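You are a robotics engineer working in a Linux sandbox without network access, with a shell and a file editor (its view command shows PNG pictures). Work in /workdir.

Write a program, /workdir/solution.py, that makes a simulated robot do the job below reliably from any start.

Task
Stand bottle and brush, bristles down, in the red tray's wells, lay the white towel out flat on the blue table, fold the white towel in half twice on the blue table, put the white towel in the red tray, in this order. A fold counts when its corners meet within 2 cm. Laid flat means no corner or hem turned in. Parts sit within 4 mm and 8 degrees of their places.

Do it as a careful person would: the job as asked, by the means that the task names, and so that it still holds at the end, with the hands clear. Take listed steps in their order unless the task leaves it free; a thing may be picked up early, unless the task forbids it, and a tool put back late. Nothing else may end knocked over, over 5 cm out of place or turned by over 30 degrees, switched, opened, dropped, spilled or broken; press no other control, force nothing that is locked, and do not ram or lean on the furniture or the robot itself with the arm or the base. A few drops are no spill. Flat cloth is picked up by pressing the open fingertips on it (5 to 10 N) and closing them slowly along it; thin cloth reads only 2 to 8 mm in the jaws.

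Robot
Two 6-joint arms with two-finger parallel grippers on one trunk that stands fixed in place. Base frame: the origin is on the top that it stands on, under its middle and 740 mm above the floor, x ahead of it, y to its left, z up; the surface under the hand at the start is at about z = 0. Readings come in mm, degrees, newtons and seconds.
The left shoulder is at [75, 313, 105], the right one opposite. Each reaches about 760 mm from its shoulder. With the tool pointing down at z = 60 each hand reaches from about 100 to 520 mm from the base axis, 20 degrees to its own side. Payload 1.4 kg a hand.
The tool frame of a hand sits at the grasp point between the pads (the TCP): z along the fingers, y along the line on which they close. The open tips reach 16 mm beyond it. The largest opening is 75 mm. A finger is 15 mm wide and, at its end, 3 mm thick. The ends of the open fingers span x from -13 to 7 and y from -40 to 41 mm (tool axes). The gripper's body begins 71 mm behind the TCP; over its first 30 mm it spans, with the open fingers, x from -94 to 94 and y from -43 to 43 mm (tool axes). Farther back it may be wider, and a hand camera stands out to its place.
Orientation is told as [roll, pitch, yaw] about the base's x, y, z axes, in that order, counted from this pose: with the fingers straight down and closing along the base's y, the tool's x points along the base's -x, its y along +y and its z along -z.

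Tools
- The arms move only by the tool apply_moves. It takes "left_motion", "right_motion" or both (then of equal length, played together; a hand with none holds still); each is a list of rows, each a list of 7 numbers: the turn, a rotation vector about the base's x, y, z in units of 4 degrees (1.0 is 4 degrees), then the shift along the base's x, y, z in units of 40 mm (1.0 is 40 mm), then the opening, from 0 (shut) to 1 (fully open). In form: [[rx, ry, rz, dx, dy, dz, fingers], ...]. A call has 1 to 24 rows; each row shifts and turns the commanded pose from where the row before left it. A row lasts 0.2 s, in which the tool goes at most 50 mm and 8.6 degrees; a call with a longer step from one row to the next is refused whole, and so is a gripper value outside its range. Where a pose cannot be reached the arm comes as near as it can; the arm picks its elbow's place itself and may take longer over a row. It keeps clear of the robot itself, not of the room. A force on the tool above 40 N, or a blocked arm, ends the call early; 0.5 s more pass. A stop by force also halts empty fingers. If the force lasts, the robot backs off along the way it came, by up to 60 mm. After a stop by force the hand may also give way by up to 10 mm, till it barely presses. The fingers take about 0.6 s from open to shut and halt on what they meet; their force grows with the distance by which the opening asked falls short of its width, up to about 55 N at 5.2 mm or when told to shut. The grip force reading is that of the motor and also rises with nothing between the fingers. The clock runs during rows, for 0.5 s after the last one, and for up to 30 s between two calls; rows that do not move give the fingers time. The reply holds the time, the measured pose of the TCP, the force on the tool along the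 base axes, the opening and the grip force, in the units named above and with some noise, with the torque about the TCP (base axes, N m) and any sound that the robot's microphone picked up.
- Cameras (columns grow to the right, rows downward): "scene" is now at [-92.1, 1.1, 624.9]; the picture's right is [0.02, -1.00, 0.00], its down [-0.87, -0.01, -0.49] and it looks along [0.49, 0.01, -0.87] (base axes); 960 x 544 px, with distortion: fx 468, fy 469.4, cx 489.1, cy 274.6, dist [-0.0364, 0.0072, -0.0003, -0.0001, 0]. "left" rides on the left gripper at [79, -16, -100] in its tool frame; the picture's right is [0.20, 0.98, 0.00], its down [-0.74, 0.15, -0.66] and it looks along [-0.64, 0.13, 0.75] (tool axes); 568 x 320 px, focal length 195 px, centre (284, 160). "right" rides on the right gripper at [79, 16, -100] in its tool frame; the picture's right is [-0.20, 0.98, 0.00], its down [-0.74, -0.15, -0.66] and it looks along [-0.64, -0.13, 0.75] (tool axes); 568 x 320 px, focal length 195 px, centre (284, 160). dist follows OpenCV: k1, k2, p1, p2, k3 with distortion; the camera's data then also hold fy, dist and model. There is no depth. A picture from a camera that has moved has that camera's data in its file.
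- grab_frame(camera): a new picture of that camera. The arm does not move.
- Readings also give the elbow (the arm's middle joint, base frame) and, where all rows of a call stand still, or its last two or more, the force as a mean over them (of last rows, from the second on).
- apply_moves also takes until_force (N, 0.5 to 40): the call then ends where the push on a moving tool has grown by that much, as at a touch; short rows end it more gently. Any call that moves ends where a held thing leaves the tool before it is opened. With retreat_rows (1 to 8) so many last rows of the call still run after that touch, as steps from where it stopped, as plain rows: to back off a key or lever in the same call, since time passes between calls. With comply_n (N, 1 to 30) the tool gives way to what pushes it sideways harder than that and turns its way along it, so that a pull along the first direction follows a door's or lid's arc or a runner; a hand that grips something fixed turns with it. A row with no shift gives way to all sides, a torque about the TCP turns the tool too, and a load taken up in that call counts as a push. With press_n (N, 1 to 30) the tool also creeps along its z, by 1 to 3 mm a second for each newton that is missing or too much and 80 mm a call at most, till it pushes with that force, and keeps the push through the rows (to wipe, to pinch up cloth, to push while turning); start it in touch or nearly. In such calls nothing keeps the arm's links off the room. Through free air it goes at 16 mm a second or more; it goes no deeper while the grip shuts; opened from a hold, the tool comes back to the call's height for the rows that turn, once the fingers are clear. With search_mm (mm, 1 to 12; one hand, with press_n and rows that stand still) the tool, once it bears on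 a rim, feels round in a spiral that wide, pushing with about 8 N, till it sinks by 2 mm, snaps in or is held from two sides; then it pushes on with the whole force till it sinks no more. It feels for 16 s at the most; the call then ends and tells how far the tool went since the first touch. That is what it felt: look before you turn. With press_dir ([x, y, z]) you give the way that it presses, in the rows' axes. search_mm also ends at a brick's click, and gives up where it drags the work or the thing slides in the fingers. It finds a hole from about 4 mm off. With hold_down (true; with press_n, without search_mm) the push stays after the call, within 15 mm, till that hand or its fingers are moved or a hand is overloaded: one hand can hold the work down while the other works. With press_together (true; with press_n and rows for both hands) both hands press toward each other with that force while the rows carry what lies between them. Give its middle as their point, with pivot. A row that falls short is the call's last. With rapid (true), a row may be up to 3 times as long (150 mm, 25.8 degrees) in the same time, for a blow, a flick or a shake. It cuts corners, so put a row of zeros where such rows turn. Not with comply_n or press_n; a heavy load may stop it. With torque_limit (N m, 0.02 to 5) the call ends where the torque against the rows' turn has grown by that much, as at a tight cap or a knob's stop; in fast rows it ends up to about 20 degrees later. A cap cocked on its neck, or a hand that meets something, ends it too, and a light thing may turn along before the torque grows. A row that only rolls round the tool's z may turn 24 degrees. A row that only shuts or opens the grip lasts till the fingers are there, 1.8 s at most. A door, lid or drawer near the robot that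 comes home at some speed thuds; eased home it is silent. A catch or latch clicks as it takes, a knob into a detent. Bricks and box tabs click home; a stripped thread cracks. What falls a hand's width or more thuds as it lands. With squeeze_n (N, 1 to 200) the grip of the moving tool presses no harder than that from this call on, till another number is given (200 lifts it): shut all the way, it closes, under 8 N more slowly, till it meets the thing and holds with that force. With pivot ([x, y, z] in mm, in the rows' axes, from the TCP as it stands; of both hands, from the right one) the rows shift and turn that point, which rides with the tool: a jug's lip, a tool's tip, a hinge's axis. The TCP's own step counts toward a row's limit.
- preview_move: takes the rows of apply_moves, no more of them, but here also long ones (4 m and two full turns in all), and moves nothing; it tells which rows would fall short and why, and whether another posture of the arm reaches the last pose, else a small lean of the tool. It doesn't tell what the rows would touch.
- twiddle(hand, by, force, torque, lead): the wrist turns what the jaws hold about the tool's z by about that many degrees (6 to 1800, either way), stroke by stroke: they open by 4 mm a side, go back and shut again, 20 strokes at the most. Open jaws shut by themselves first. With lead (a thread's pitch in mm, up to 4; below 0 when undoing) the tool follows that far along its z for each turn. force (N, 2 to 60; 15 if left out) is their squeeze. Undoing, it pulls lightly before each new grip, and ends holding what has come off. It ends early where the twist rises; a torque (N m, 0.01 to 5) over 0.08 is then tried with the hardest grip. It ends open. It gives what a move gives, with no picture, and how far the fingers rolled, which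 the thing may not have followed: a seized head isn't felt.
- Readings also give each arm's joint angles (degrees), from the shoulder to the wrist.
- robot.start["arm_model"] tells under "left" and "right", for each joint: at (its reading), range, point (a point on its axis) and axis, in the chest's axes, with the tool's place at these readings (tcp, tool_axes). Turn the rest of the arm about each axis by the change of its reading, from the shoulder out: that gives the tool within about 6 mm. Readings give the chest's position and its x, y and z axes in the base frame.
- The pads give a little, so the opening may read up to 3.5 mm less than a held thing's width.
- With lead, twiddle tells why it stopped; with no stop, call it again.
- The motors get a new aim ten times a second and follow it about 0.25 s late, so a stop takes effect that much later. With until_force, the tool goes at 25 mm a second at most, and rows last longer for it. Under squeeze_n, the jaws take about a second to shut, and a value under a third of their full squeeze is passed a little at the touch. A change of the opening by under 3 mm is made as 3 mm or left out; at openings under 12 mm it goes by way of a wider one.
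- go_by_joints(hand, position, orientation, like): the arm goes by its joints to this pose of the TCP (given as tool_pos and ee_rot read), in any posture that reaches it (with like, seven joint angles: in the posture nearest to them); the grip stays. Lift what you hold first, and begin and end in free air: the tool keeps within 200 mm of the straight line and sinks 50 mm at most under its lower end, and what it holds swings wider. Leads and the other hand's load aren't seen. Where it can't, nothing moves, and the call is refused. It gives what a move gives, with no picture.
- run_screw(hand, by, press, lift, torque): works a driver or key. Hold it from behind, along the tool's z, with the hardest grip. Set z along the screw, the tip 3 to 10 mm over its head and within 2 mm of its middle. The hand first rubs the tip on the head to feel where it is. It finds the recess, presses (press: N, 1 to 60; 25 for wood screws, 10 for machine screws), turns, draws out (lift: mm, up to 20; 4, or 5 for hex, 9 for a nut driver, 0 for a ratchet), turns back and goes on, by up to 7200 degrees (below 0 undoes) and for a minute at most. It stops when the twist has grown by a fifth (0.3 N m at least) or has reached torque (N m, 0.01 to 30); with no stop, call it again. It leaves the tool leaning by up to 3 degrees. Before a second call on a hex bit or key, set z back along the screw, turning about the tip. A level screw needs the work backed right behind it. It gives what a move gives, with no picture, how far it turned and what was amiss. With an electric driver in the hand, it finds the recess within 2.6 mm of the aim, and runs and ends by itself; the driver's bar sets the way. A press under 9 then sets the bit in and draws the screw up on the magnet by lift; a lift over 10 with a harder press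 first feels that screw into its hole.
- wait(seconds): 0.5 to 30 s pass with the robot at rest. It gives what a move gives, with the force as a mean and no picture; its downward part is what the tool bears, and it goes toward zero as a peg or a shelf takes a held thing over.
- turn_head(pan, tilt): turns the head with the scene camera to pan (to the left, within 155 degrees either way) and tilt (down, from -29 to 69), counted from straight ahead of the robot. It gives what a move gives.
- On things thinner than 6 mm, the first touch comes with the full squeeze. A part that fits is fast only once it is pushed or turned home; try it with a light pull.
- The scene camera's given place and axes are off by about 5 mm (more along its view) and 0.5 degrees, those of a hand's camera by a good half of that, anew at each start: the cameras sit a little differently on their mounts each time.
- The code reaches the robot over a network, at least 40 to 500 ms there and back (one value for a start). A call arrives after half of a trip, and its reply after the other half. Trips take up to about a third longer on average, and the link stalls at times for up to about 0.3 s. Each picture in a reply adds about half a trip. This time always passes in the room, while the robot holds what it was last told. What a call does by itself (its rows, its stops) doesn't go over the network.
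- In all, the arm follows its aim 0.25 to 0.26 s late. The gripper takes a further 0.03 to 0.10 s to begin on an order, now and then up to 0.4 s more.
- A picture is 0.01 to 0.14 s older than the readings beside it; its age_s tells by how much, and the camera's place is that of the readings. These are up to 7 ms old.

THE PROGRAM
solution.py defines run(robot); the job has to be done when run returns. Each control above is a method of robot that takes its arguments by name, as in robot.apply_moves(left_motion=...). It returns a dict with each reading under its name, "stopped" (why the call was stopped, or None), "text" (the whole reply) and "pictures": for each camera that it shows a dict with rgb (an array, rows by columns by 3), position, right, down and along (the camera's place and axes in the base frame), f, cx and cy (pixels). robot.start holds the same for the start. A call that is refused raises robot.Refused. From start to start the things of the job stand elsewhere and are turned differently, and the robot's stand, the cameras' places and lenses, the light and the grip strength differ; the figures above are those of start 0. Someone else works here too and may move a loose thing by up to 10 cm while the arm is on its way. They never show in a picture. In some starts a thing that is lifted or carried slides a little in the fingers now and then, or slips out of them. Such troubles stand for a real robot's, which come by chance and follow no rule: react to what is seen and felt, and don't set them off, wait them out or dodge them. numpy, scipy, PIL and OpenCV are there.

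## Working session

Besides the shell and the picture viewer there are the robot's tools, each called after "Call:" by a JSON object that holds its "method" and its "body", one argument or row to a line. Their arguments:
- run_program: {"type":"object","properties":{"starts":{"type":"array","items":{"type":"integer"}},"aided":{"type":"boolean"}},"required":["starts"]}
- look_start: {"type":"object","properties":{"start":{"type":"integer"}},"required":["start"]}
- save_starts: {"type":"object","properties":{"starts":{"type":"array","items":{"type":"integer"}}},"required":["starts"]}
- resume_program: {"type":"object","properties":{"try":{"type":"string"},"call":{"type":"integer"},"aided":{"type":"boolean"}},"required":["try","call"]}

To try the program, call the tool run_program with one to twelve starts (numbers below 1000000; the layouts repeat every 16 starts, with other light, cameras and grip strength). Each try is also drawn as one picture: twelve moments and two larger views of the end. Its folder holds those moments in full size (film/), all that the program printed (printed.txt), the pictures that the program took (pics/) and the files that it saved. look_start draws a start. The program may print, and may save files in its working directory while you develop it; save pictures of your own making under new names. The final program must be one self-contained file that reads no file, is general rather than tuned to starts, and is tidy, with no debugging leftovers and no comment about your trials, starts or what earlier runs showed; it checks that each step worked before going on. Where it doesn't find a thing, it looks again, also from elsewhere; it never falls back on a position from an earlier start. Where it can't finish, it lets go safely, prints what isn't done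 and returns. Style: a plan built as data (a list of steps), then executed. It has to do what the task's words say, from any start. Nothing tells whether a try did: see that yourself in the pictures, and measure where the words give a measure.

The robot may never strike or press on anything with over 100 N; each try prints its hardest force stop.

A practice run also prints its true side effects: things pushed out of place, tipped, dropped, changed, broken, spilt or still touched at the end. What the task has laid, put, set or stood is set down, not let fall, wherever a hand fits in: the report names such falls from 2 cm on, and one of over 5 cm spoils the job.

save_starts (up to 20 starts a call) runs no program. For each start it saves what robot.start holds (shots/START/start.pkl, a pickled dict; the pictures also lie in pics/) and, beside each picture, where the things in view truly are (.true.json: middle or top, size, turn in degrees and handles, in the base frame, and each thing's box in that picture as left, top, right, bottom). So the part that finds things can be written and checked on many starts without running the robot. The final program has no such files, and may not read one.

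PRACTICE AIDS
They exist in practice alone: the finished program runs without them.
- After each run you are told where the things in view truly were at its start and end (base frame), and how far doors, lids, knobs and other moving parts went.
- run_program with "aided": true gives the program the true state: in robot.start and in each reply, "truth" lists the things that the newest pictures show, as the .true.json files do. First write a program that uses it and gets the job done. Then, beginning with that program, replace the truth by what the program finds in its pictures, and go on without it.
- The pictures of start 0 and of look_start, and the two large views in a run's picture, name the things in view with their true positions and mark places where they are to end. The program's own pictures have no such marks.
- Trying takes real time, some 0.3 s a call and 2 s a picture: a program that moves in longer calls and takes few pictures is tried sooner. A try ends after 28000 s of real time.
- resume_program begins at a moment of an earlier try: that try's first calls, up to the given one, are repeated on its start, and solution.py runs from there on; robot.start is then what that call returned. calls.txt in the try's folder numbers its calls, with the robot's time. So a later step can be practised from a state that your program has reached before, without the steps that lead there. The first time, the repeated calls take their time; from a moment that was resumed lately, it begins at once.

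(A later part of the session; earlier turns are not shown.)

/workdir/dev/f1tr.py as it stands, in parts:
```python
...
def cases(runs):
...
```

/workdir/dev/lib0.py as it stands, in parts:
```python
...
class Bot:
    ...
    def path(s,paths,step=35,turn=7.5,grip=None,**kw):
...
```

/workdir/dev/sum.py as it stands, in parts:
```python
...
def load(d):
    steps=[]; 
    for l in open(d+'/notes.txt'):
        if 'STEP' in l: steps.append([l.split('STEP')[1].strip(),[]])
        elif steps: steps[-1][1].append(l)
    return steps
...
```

View /tmp/a.png

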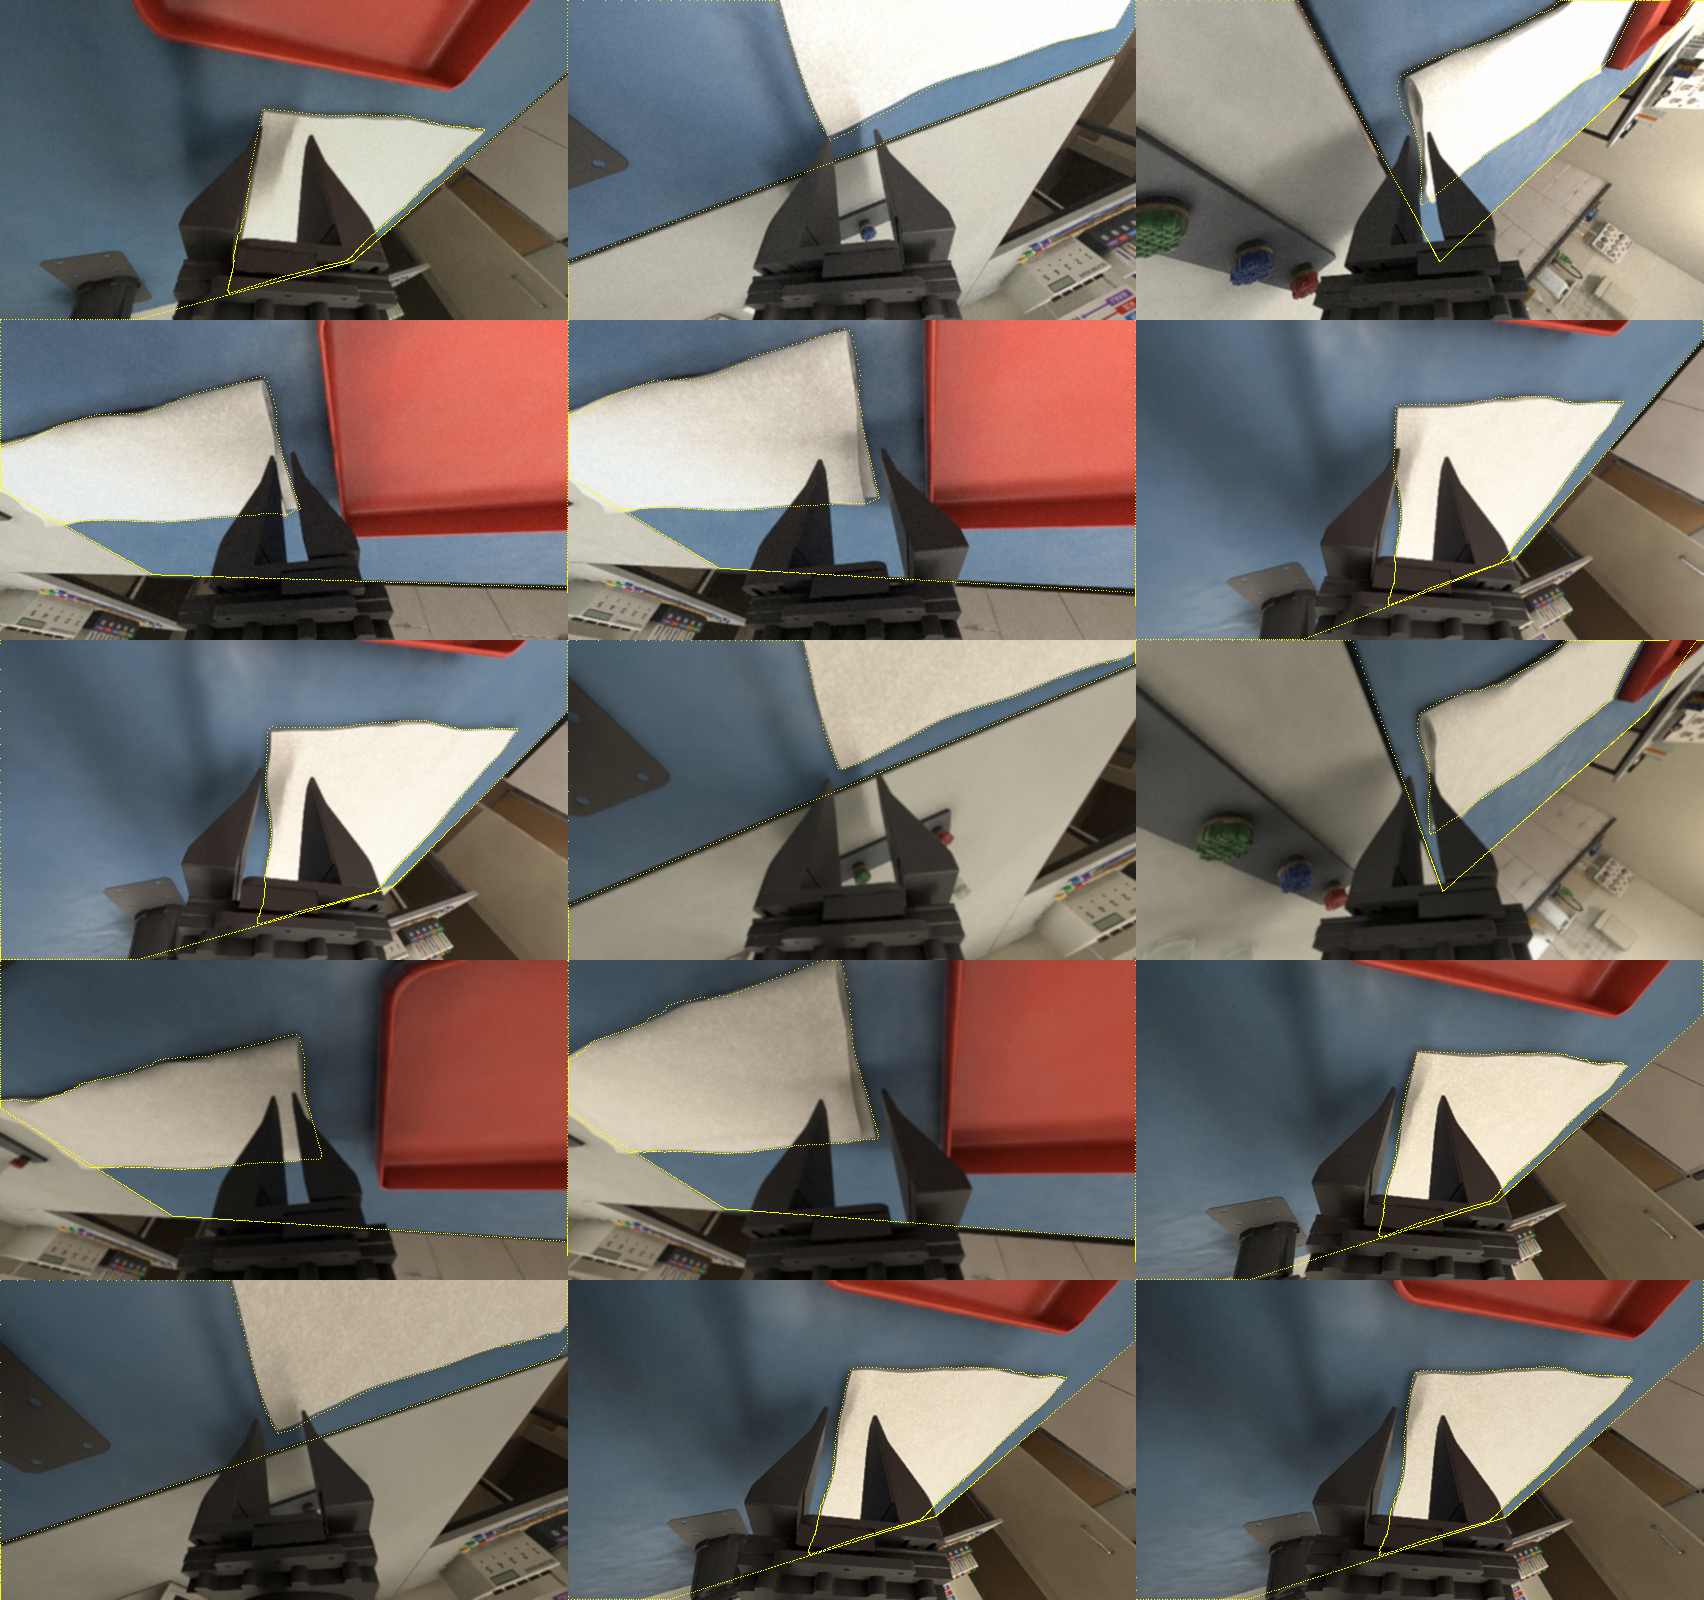

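```bash
cd /workdir && grep fold_across /tmp/p6.txt | cut -c19-; cat > dev/pose6r.py <<'E'
import pickle,sys,numpy as np,itertools,re,ast
sys.path.insert(0,'/workdir/dev'); import f1tr,f2data
np.set_printoptions(suppress=True,precision=2,linewidth=200)
P=pickle.load(open('/tmp/pose6.pkl','rb')); runs=sorted({p['run'] for p in P})
def search(name,y,X,run,top=4):
    D=np.array([[r==q for q in runs] for r in run],float); D=D[:,D.any(0)]
    def loo(xs):
        A=np.c_[np.array([X[x] for x in xs]).reshape(len(xs),len(y)).T,D]; H=A@np.linalg.pinv(A); w=np.linalg.pinv(A)@y
        return np.sqrt(np.mean(((y-H@y)/(1-np.diag(H)))**2)),dict(zip(xs,np.round(w,2).tolist()))
    print(name,len(y),'base',round(loo([])[0],1))
    for n in (1,2,3):
        for r,w in sorted((loo(xs) for xs in itertools.combinations(X,n)),key=lambda t:t[0])[:2]: print('    ',round(r,1),w)
if __name__=='__main__':
  for H in ('left','right'):
    R=[]
    for c in f1tr.cases(runs):
        q=[p for p in P if p['d']==c['d'] and p['step']=='fold_away' and p['H']==H]
        if c['h']!=H or not q or abs(q[-1]['dp'][2])>40 or q[-1]['conf']<.2 or abs(c['e']).max()>30: continue
        p=q[-1]; pr=[l for l in open(c['d']+'/notes.txt') if 'pressed '+H[0].upper() in l and '-9' in l or 0]
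        R.append((c,p))
    X={f'w{"xyz"[i]}':np.array([p['w'][i] for c,p in R]) for i in range(3)}|{f'dp{"xyz"[i]}':np.array([p['dp'][i] for c,p in R]) for i in range(3)}|{'tw':np.array([p['twist'] for c,p in R]),'op':np.array([c['op'] for c,p in R])}
    for i in range(2): X['fit'+'xy'[i]]=np.array([(p['R'].T@(p['seen']-p['p'])-p['spot'])[i] for c,p in R])
    for i in range(2): search(f'F1 {H} e{"xy"[i]}',np.array([c['e'][i] for c,p in R]),X,[c['run'] for c,p in R])
  R=[]
  for run,d,a,b,E,ls,o in f2data.cases(runs):
    q=[p for p in P if p['d']==d and p['step']=='fold_across']
    if len(q)==3 and f2data.sp(b)<45: R.append((run,a,b,q))
  X={}
  for k in range(3):
    for i in range(3): X[f'w{"xyz"[i]}{k}']=np.array([q[k]['w'][i] for *_,q in R]); X[f'dp{"xyz"[i]}{k}']=np.array([q[k]['dp'][i] for *_,q in R])
    X[f'tw{k}']=np.array([q[k]['twist'] for *_,q in R])
  for i in range(2):
    search('F2 mid'+'xy'[i],np.array([(b[2]+b[3]-b[0]-b[1])[i]/2 for _,a,b,q in R]),X,[r[0] for r in R])
  search('F2 gain y',np.array([(b[3]-b[2]+a[3]-a[2])[1] for _,a,b,q in R]),X,[r[0] for r in R])
  search('F2 gain x',np.array([(b[3]-b[2]-a[3]+a[2])[0] for _,a,b,q in R]),X,[r[0] for r in R])
E
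python3 dev/pose6r.py
```

```text
1 0 144 w [-1.4 -1.3 -3.2] dp [16.  -1.7 -7.7] conf 0.38 twist -2.0 sees [-11.6  10.4]
1 0 160 w [-0.6 -0.7 -1. ] dp [ 4.8 -4.2 -4.3] conf 0.44 twist -4.0 sees [-0.5  7.1]
1 1 145 w [ 1.   0.7 -2.5] dp [  4.5 -20.9   1.9] conf 0.56 twist 2.0 sees [-3.7 20.9]
1 1 161 w [ 1.1  1.2 -1.9] dp [ 4.8 -3.   0.2] conf 0.5 twist 2.0 sees [-2.  4.]
1 2 146 w [ 0.2  3.2 -0.2] dp [ 1.8 10.1  2.4] conf 0.45 twist 0.0 sees [ 1. -6.]
1 2 162 w [0.3 3.4 0.6] dp [-5.3 17.2 -0.6] conf 0.42 twist 0.0 sees [11. -8.]
1 3 147 w [ 1.7 -3.3 -1.6] dp [24.  15.2 -2.1] conf 0.43 twist -4.0 sees [-20.6  -8.6]
1 3 163 w [ 0.9 -4.2 -4. ] dp [15.1  6.7 -2.3] conf 0.36 twist 0.0 sees [-13.4  -3.9]
1 4 148 w [-0.3  0.2 -1.2] dp [ 0.9 -1.5 -0. ] conf 0.47 twist -2.0 sees [1.1 2. ]
1 4 164 w [-0.   0.5 -0.7] dp [ 7.6 -1.7 -0.1] conf 0.46 twist 2.0 sees [-8.  5.]
1 5 149 w [-1.4 -1.2 -3.3] dp [  7.9   8.1 -10.8] conf 0.39 twist -2.0 sees [ 0.9 -2. ]
1 5 165 w [-0.7 -0.1 -1. ] dp [10.5 -3.8 -1.2] conf 0.44 twist -4.0 sees [-13.9   1.5]
1 6 150 w [-1.7 -2.6 -1. ] dp [ 2.7 -4.3 -6.1] conf 0.41 twist -4.0 sees [0.6 9. ]
1 6 166 w [-1.1 -2.2  1.6] dp [ 9.6  9.8 -6.4] conf 0.45 twist 0.0 sees [-4. -3.]
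1 7 151 w [-3.3 -1.8 -0.2] dp [  1.8 -16.6  -6. ] conf 0.56 twist -6.0 sees [ 6.5 23.5]
1 7 167 w [-3.  -1.3 -0.2] dp [-5.5 -7.7 -6.5] conf 0.51 twist -4.0 sees [10.7 18.7]
1 8 168 w [-0.5 -0.7  8.6] dp [ 17.6 -12.2  -6.7] conf 0.4 twist -6.0 sees [-7.2 13.2]
1 9 153 w [0.4 1.7 1.7] dp [ 2.8 -2.4  1.6] conf 0.42 twist 0.0 sees [2. 3.]
1 9 169 w [0.5 1.4 1.8] dp [ 5.7 -9.   0.1] conf 0.41 twist -4.0 sees [-3.4  8.3]
1 10 154 w [ 3.3 -1.  -6.2] dp [17.7  3.2  6.1] conf 0.44 twist -2.0 sees [-23.2  -4.2]
1 10 170 w [ 3.7  0.2 -4.3] dp [19.3 21.6  8.8] conf 0.54 twist 0.0 sees [-21.1 -23.8]
1 11 155 w [-3.1 -2.2 -0. ] dp [-2.7 -4.2 -9.8] conf 0.42 twist -6.0 sees [10.  9.]
1 11 171 w [-3.6 -2.8 -0.2] dp [ -5.7   7.9 -11.1] conf 0.41 twist -4.0 sees [14.   1.6]
1 12 140 w [-2.   0.  -0.2] dp [ 1.8 -2.3 -4. ] conf 0.45 twist -2.0 sees [3.3 8.9]
1 12 156 w [-1.8 -0.2 -0. ] dp [  6.3 -14.8  -4.9] conf 0.45 twist -2.0 sees [ 2. 22.]
1 12 172 w [-2.5 -0.3 -0.8] dp [ 3.2  0.1 -8.1] conf 0.41 twist -2.0 sees [3.2 5.9]
1 13 141 w [-0.9 -1.2  0.3] dp [ 4.7 -4.4 -4.2] conf 0.39 twist -4.0 sees [0.5 7. ]
1 13 157 w [-0.9 -0.9  1.2] dp [  5.8 -10.4  -5.3] conf 0.45 twist -4.0 sees [ 1. 14.]
1 13 173 w [-0.9 -0.8  0.8] dp [14.5 -9.5 -3.4] conf 0.5 twist -2.0 sees [-9.5 13.3]
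1 14 142 w [-2.7 -3.  -0.2] dp [-2.9 -5.1 -9.3] conf 0.4 twist 0.0 sees [14. 14.]
1 14 158 w [-2.9 -2.3 -1.1] dp [  3.8  -8.7 -10. ] conf 0.49 twist -2.0 sees [ 3.7 20.9]
1 14 174 w [-3.  -2.5 -0.7] dp [  0.8 -15.2  -8.6] conf 0.45 twist 0.0 sees [ 9. 28.]
1 15 143 w [0.9 0.9 3. ] dp [ 3.9 -3.1  1.2] conf 0.41 twist -2.0 sees [-1.9  3.1]
1 15 159 w [0.8 1.1 1.7] dp [15.3  5.   0.5] conf 0.41 twist -6.0 sees [-15.    0.1]
1 15 175 w [0.7 0.5 2.8] dp [10.3 10.9  1.1] conf 0.4 twist -4.0 sees [-8.5 -7.4]
2 0 144 w [ 0.1 -1.5 -1.8] dp [14.7 -2.6 -5.5] conf 0.38 twist 4.0 sees [-12.8  -2.9]
2 0 160 w [ 0.2 -1.3 -2.3] dp [ 6.9 -4.  -6.1] conf 0.42 twist 2.0 sees [-3.  -0.1]
2 1 145 w [-1.5 -0.5 -4.1] dp [  5.5 -16.   -4.3] conf 0.42 twist 4.0 sees [-2.  13.9]
2 1 161 w [-1.4  0.  -3.8] dp [  4.7 -10.3  -7. ] conf 0.41 twist 2.0 sees [-1.3  8. ]
2 2 146 w [-4.2 -1.8 -1.2] dp [ 15.4 -10.   -6.5] conf 0.44 twist 0.0 sees [-13.   9.]
2 2 162 w [-4.1 -1.7 -0.8] dp [  3.4 -13.   -6.9] conf 0.4 twist 2.0 sees [-2. 12.]
2 3 147 w [-0.3  2.9  1. ] dp [11.8 -6.4 -1.9] conf 0.41 twist -2.0 sees [-7.8  5.3]
2 3 163 w [-0.5  2.9  1.3] dp [ 6.4 -4.4 -1.1] conf 0.35 twist -2.0 sees [-2.9  4.1]
2 4 148 w [-1.4 -1.  -1.6] dp [ 6.9 -1.5 -4.1] conf 0.5 twist 2.0 sees [-5.  -0.2]
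2 4 164 w [-1.1 -0.9 -1.8] dp [10.6 -6.3 -4.5] conf 0.46 twist 0.0 sees [-8.1  4.7]
2 5 149 w [-0.7 -1.6 -1.6] dp [ 9.3  4.4 -6.1] conf 0.53 twist 2.0 sees [-6.8 -7.2]
2 5 165 w [-0.7 -1.6 -0.9] dp [15.6  4.  -5. ] conf 0.49 twist 2.0 sees [-12.7  -7.4]
2 6 150 w [ 0.3 -1.5  1.6] dp [ 4.7  1.5 -2.9] conf 0.49 twist 0.0 sees [-2. -3.]
2 6 166 w [-0.2 -1.2  1.1] dp [10.8  4.1 -6.8] conf 0.49 twist 0.0 sees [-8. -7.]
2 7 151 w [ 1.1 -3.6 -1.1] dp [ 9.7 -0.1 -5.3] conf 0.36 twist 0.0 sees [-6.9 -4.3]
2 7 167 w [ 1.5 -2.4 -1.2] dp [-5.5  7.4 -1.7] conf 0.44 twist 2.0 sees [  8.  -11.1]
2 8 168 w [-3.9 -1.4  6. ] dp [ 18.  -13.3  -4. ] conf 0.43 twist -6.0 sees [-15.2  17.7]
2 9 153 w [-2.9 -0.6  0.4] dp [13.8 -7.8 -3.8] conf 0.46 twist 0.0 sees [-12.   8.]
2 9 169 w [-3.5 -0.1  0.3] dp [ 14.5 -15.3  -4.3] conf 0.37 twist 0.0 sees [-11.  16.]
2 10 154 w [-2.9  4.7 -3.1] dp [  6.7 -14.9  -7.3] conf 0.37 twist 0.0 sees [ 0.5 14. ]
2 10 170 w [ 3.8 -4.3 -1.6] dp [ 1.4 -7.9  1.8] conf 0.16 twist 0.0 sees [-1.  4.]
2 11 155 w [ 0.6 -1.6  0.2] dp [ 5.3  6.7 -3.7] conf 0.45 twist 0.0 sees [ -1. -10.]
2 11 171 w [ 0.6 -2.   0.5] dp [ 3.8 15.9 -5.1] conf 0.43 twist -2.0 sees [  1.3 -19.1]
2 12 140 w [ 0.1 -2.9 -1.3] dp [ 3.8  6.5 -4.7] conf 0.48 twist 2.0 sees [ -1.6 -11.1]
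2 12 156 w [-0.  -2.8 -1.9] dp [10.5 -1.8 -5.3] conf 0.44 twist 2.0 sees [-6.9 -1.5]
2 12 172 w [-0.2 -2.6 -1.9] dp [ 6.1  4.7 -5.8] conf 0.45 twist 2.0 sees [-1.7 -8.1]
2 13 141 w [ 0.1 -2.5 -1.4] dp [10.6 -0.7 -7.9] conf 0.42 twist 2.0 sees [-6.9 -4.2]
2 13 157 w [ 0.1 -1.5 -1.1] dp [ 7.7 -1.5 -3.8] conf 0.41 twist 2.0 sees [-5.  -1.2]
2 13 173 w [ 0.1 -1.9 -0.6] dp [15.   4.2 -4.5] conf 0.45 twist 0.0 sees [-12.  -8.]
2 14 142 w [ 2.4 -2.3 -2.3] dp [-2.  13.3 -5.3] conf 0.45 twist 2.0 sees [  8. -19.]
2 14 158 w [ 2.1 -1.9 -2.6] dp [ 6.   4.4 -6.8] conf 0.5 twist 4.0 sees [ -2.3 -10.2]
2 14 174 w [ 2.1 -1.8 -2.5] dp [ 2.2  7.4 -2. ] conf 0.45 twist 0.0 sees [  4. -12.]
2 15 143 w [-4.8  1.1  2.7] dp [ 12.5 -30.3  -4.6] conf 0.47 twist -2.0 sees [-5.7 32.5]
2 15 159 w [ 0.4 -7.5  3.3] dp [ 19.2 -25.7   1.2] conf 0.17 twist -2.0 sees [-21.  25.]
2 15 175 w [-4.8  0.7  2.8] dp [16.6 -9.9 -1.2] conf 0.48 twist -2.0 sees [-12.5  13.4]
3 0 144 w [-0.1 -1.4 -1.4] dp [12.2 -0.5 -5.6] conf 0.35 twist 0.0 sees [ 6.  -0.8]
3 0 160 w [-0.2 -1.6 -2.1] dp [ 7.4 -4.3 -9. ] conf 0.4 twist 2.0 sees [3.  1.1]
3 1 145 w [-1.3 -0.8 -3.6] dp [  2.7 -16.1  -3.9] conf 0.41 twist 4.0 sees [5.  0.3]
3 1 161 w [-1.2 -0.  -3.7] dp [ 2.3 -9.5 -6.1] conf 0.41 twist 4.0 sees [ 8.  -0.6]
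3 2 146 w [-3.8 -1.9 -1.1] dp [11.5 -8.8 -3.7] conf 0.39 twist 2.0 sees [ 3.  -0.9]
3 2 162 w [-4.  -1.6 -0.7] dp [ -0.2 -11.7  -6. ] conf 0.4 twist 0.0 sees [10. -2.]
3 3 147 w [0.1 3.1 1.2] dp [ 8.2 -4.5 -1.3] conf 0.57 twist -2.0 sees [ 8.9 -2.3]
3 3 163 w [0.  2.7 1.5] dp [ 4.1 -2.9 -0.3] conf 0.47 twist -2.0 sees [ 9.9 -3.3]
3 4 148 w [-1.1 -1.1 -1.3] dp [ 3.7 -0.7 -2.2] conf 0.4 twist 2.0 sees [ 6.  -0.8]
3 4 164 w [-1.2 -0.5 -1.8] dp [ 8.7 -4.3 -3. ] conf 0.5 twist 0.0 sees [-6. -1.]
3 5 149 w [-0.8 -1.2 -1.4] dp [ 5.7  6.3 -4.6] conf 0.53 twist 4.0 sees [ 9.  -0.4]
3 5 165 w [-0.4 -1.5 -1.2] dp [14.7  4.7 -3. ] conf 0.38 twist 2.0 sees [0. 1.]
3 6 150 w [ 0.5 -1.5  1.3] dp [ 4.9  2.5 -2.1] conf 0.45 twist -2.0 sees [ 3.  -1.1]
3 6 166 w [ 0.  -1.4  0.8] dp [11.5  5.8 -8.1] conf 0.45 twist 0.0 sees [ 7. -2.]
3 7 151 w [ 0.3 -3.4 -0.5] dp [ 8.7  0.1 -6.3] conf 0.39 twist 2.0 sees [5.  1.2]
3 7 167 w [ 0.4 -2.8 -0.9] dp [-1.9  5.9 -6.9] conf 0.37 twist 2.0 sees [2.9 2.1]
3 8 168 w [-4.  -1.6  6.9] dp [ 16.  -12.7  -6.4] conf 0.54 twist -6.0 sees [ 4.7 -3.5]
3 9 153 w [-2.9 -0.2  0.2] dp [12.4 -6.9 -2.5] conf 0.4 twist 0.0 sees [ 7. -2.]
3 9 169 w [-3.6  0.   0.1] dp [ 14.3 -15.9  -5.6] conf 0.39 twist 2.0 sees [ 3.  -0.9]
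3 10 154 w [-1.9  4.6 -3.2] dp [  4.7 -13.3  -5.4] conf 0.41 twist 2.0 sees [ 4.1 -2.9]
3 10 170 w [-1.3  3.8 -3. ] dp [ 3.5 -4.3 -5.1] conf 0.33 twist 2.0 sees [ 1. -1.]
3 11 155 w [ 0.3 -2.5  0.4] dp [ 6.5  5.9 -7.1] conf 0.41 twist 0.0 sees [4. 1.]
3 11 171 w [ 0.2 -2.5  1.5] dp [-0.9 15.6 -6.1] conf 0.51 twist -2.0 sees [2.1 1.9]
3 12 140 w [-0.4 -2.5 -1.5] dp [ 4.3  7.9 -5.6] conf 0.43 twist 2.0 sees [5.  0.2]
3 12 156 w [-0.2 -2.5 -1.8] dp [ 8.6 -1.4 -3.8] conf 0.41 twist 2.0 sees [5.  0.2]
3 12 172 w [-0.7 -2.5 -1.9] dp [ 6.3  5.2 -7.7] conf 0.41 twist 2.0 sees [2.  0.1]
3 13 141 w [-0.2 -1.9 -1.6] dp [ 8.6  1.1 -6.9] conf 0.41 twist 2.0 sees [ 7.  -0.8]
3 13 157 w [-0.5 -1.6 -0.3] dp [ 6.6 -1.9 -7.7] conf 0.36 twist 2.0 sees [6.  0.2]
3 13 173 w [ 0.1 -2.4 -0.2] dp [13.5  5.3 -4.7] conf 0.36 twist 0.0 sees [3. 0.]
3 14 142 w [ 1.8 -2.9 -1.6] dp [-2.9 13.1 -8.5] conf 0.38 twist 2.0 sees [0.9 3. ]
3 14 158 w [ 2.2 -2.8 -2.3] dp [ 4.3  4.5 -6.2] conf 0.43 twist 4.0 sees [2.9 2.2]
3 14 174 w [ 1.7 -3.  -2. ] dp [ 3.9  6.6 -6.5] conf 0.39 twist 2.0 sees [-2.1  2.9]
3 15 143 w [-2.8 -1.6  0.4] dp [ 12.8 -33.1   7.3] conf 0.19 twist -2.0 sees [5.  0.8]
3 15 159 w [-2.3 -0.5  0.3] dp [ 25.  -19.8  13.7] conf 0.25 twist 0.0 sees [ 2. -1.]
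3 15 175 w [-1.3 -3.2  5.8] dp [ 17.5 -12.9  -1.1] conf 0.22 twist -4.0 sees [-0.1 -1. ]
F1 left ex 29 base 4.7
     3.9 {'wy': 1.53}
     4.0 {'op': 14.03}
     3.5 {'wy': 1.24, 'op': 10.25}
     3.6 {'wy': 1.25, 'dpz': -0.26}
     3.3 {'wy': 1.05, 'dpz': -0.22, 'op': 8.67}
     3.4 {'wy': 1.38, 'dpx': 0.14, 'op': 10.16}
F1 left ey 29 base 4.4
     3.9 {'fity': 0.31}
     4.1 {'dpz': 0.26}
     3.8 {'dpx': -0.1, 'fity': 0.32}
     3.9 {'wx': -0.4, 'fity': 0.33}
     3.9 {'wx': -0.29, 'dpx': -0.05, 'fity': 0.33}
     4.0 {'wx': -0.42, 'fitx': -0.1, 'fity': 0.33}
F1 right ex 33 base 3.8
     3.5 {'wz': -0.87}
     3.6 {'fity': 0.41}
     3.4 {'wz': -0.86, 'dpx': -0.12}
     3.4 {'wz': -1.62, 'tw': -0.62}
     3.3 {'wz': -0.9, 'dpx': -0.14, 'dpy': 0.09}
     3.4 {'wy': -0.65, 'wz': -2.24, 'tw': -1.24}
F1 right ey 33 base 3.4
     3.2 {'dpy': 0.13}
     3.2 {'wz': -0.59}
     2.9 {'wz': -0.65, 'dpy': 0.14}
     3.0 {'dpy': 0.13, 'dpz': 0.21}
     2.9 {'wz': -0.61, 'dpy': 0.14, 'op': -2.75}
     3.0 {'wy': 0.31, 'wz': -0.7, 'dpy': 0.11}
F2 midx 34 base 6.1
     5.8 {'dpz0': 0.53}
     5.8 {'dpx0': 0.34}
     5.4 {'wy0': -1.55, 'dpz0': 0.87}
     5.5 {'dpz0': 0.72, 'wx1': 0.98}
     5.0 {'dpx0': 0.49, 'dpx1': -1.42, 'dpx2': 1.06}
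     5.2 {'wx0': 1.64, 'dpx1': -1.34, 'dpx2': 1.16}
F2 midy 34 base 5.8
     5.2 {'dpz2': 0.66}
     5.5 {'wy2': -0.93}
     4.5 {'wy2': -1.25, 'dpz2': 0.76}
     4.7 {'dpx0': -0.33, 'dpz2': 0.84}
     4.4 {'dpy0': 0.14, 'wy2': -1.58, 'dpz2': 0.72}
     4.5 {'tw1': 0.72, 'wy2': -1.11, 'dpz2': 0.91}
F2 gain y 34 base 3.8
     3.1 {'wx2': 1.32}
     3.3 {'wx1': 0.85}
     3.1 {'wx2': 1.19, 'wz2': -0.34}
     3.2 {'tw1': 0.32, 'wx2': 1.16}
     3.2 {'wx1': 0.98, 'wy1': 0.61, 'tw1': 0.43}
     3.2 {'tw1': 0.38, 'wx2': 1.24, 'wy2': 0.33}
F2 gain x 34 base 3.8
     3.2 {'wy2': 1.08}
     3.6 {'dpx0': 0.18}
     3.1 {'wy2': 1.16, 'dpz2': -0.19}
     3.1 {'wy0': -1.23, 'dpz0': 0.56}
     2.9 {'wy0': -1.23, 'dpz0': 0.65, 'dpz2': -0.27}
     3.0 {'wy0': -1.53, 'dpz0': 0.7, 'dpz1': -0.53}
```

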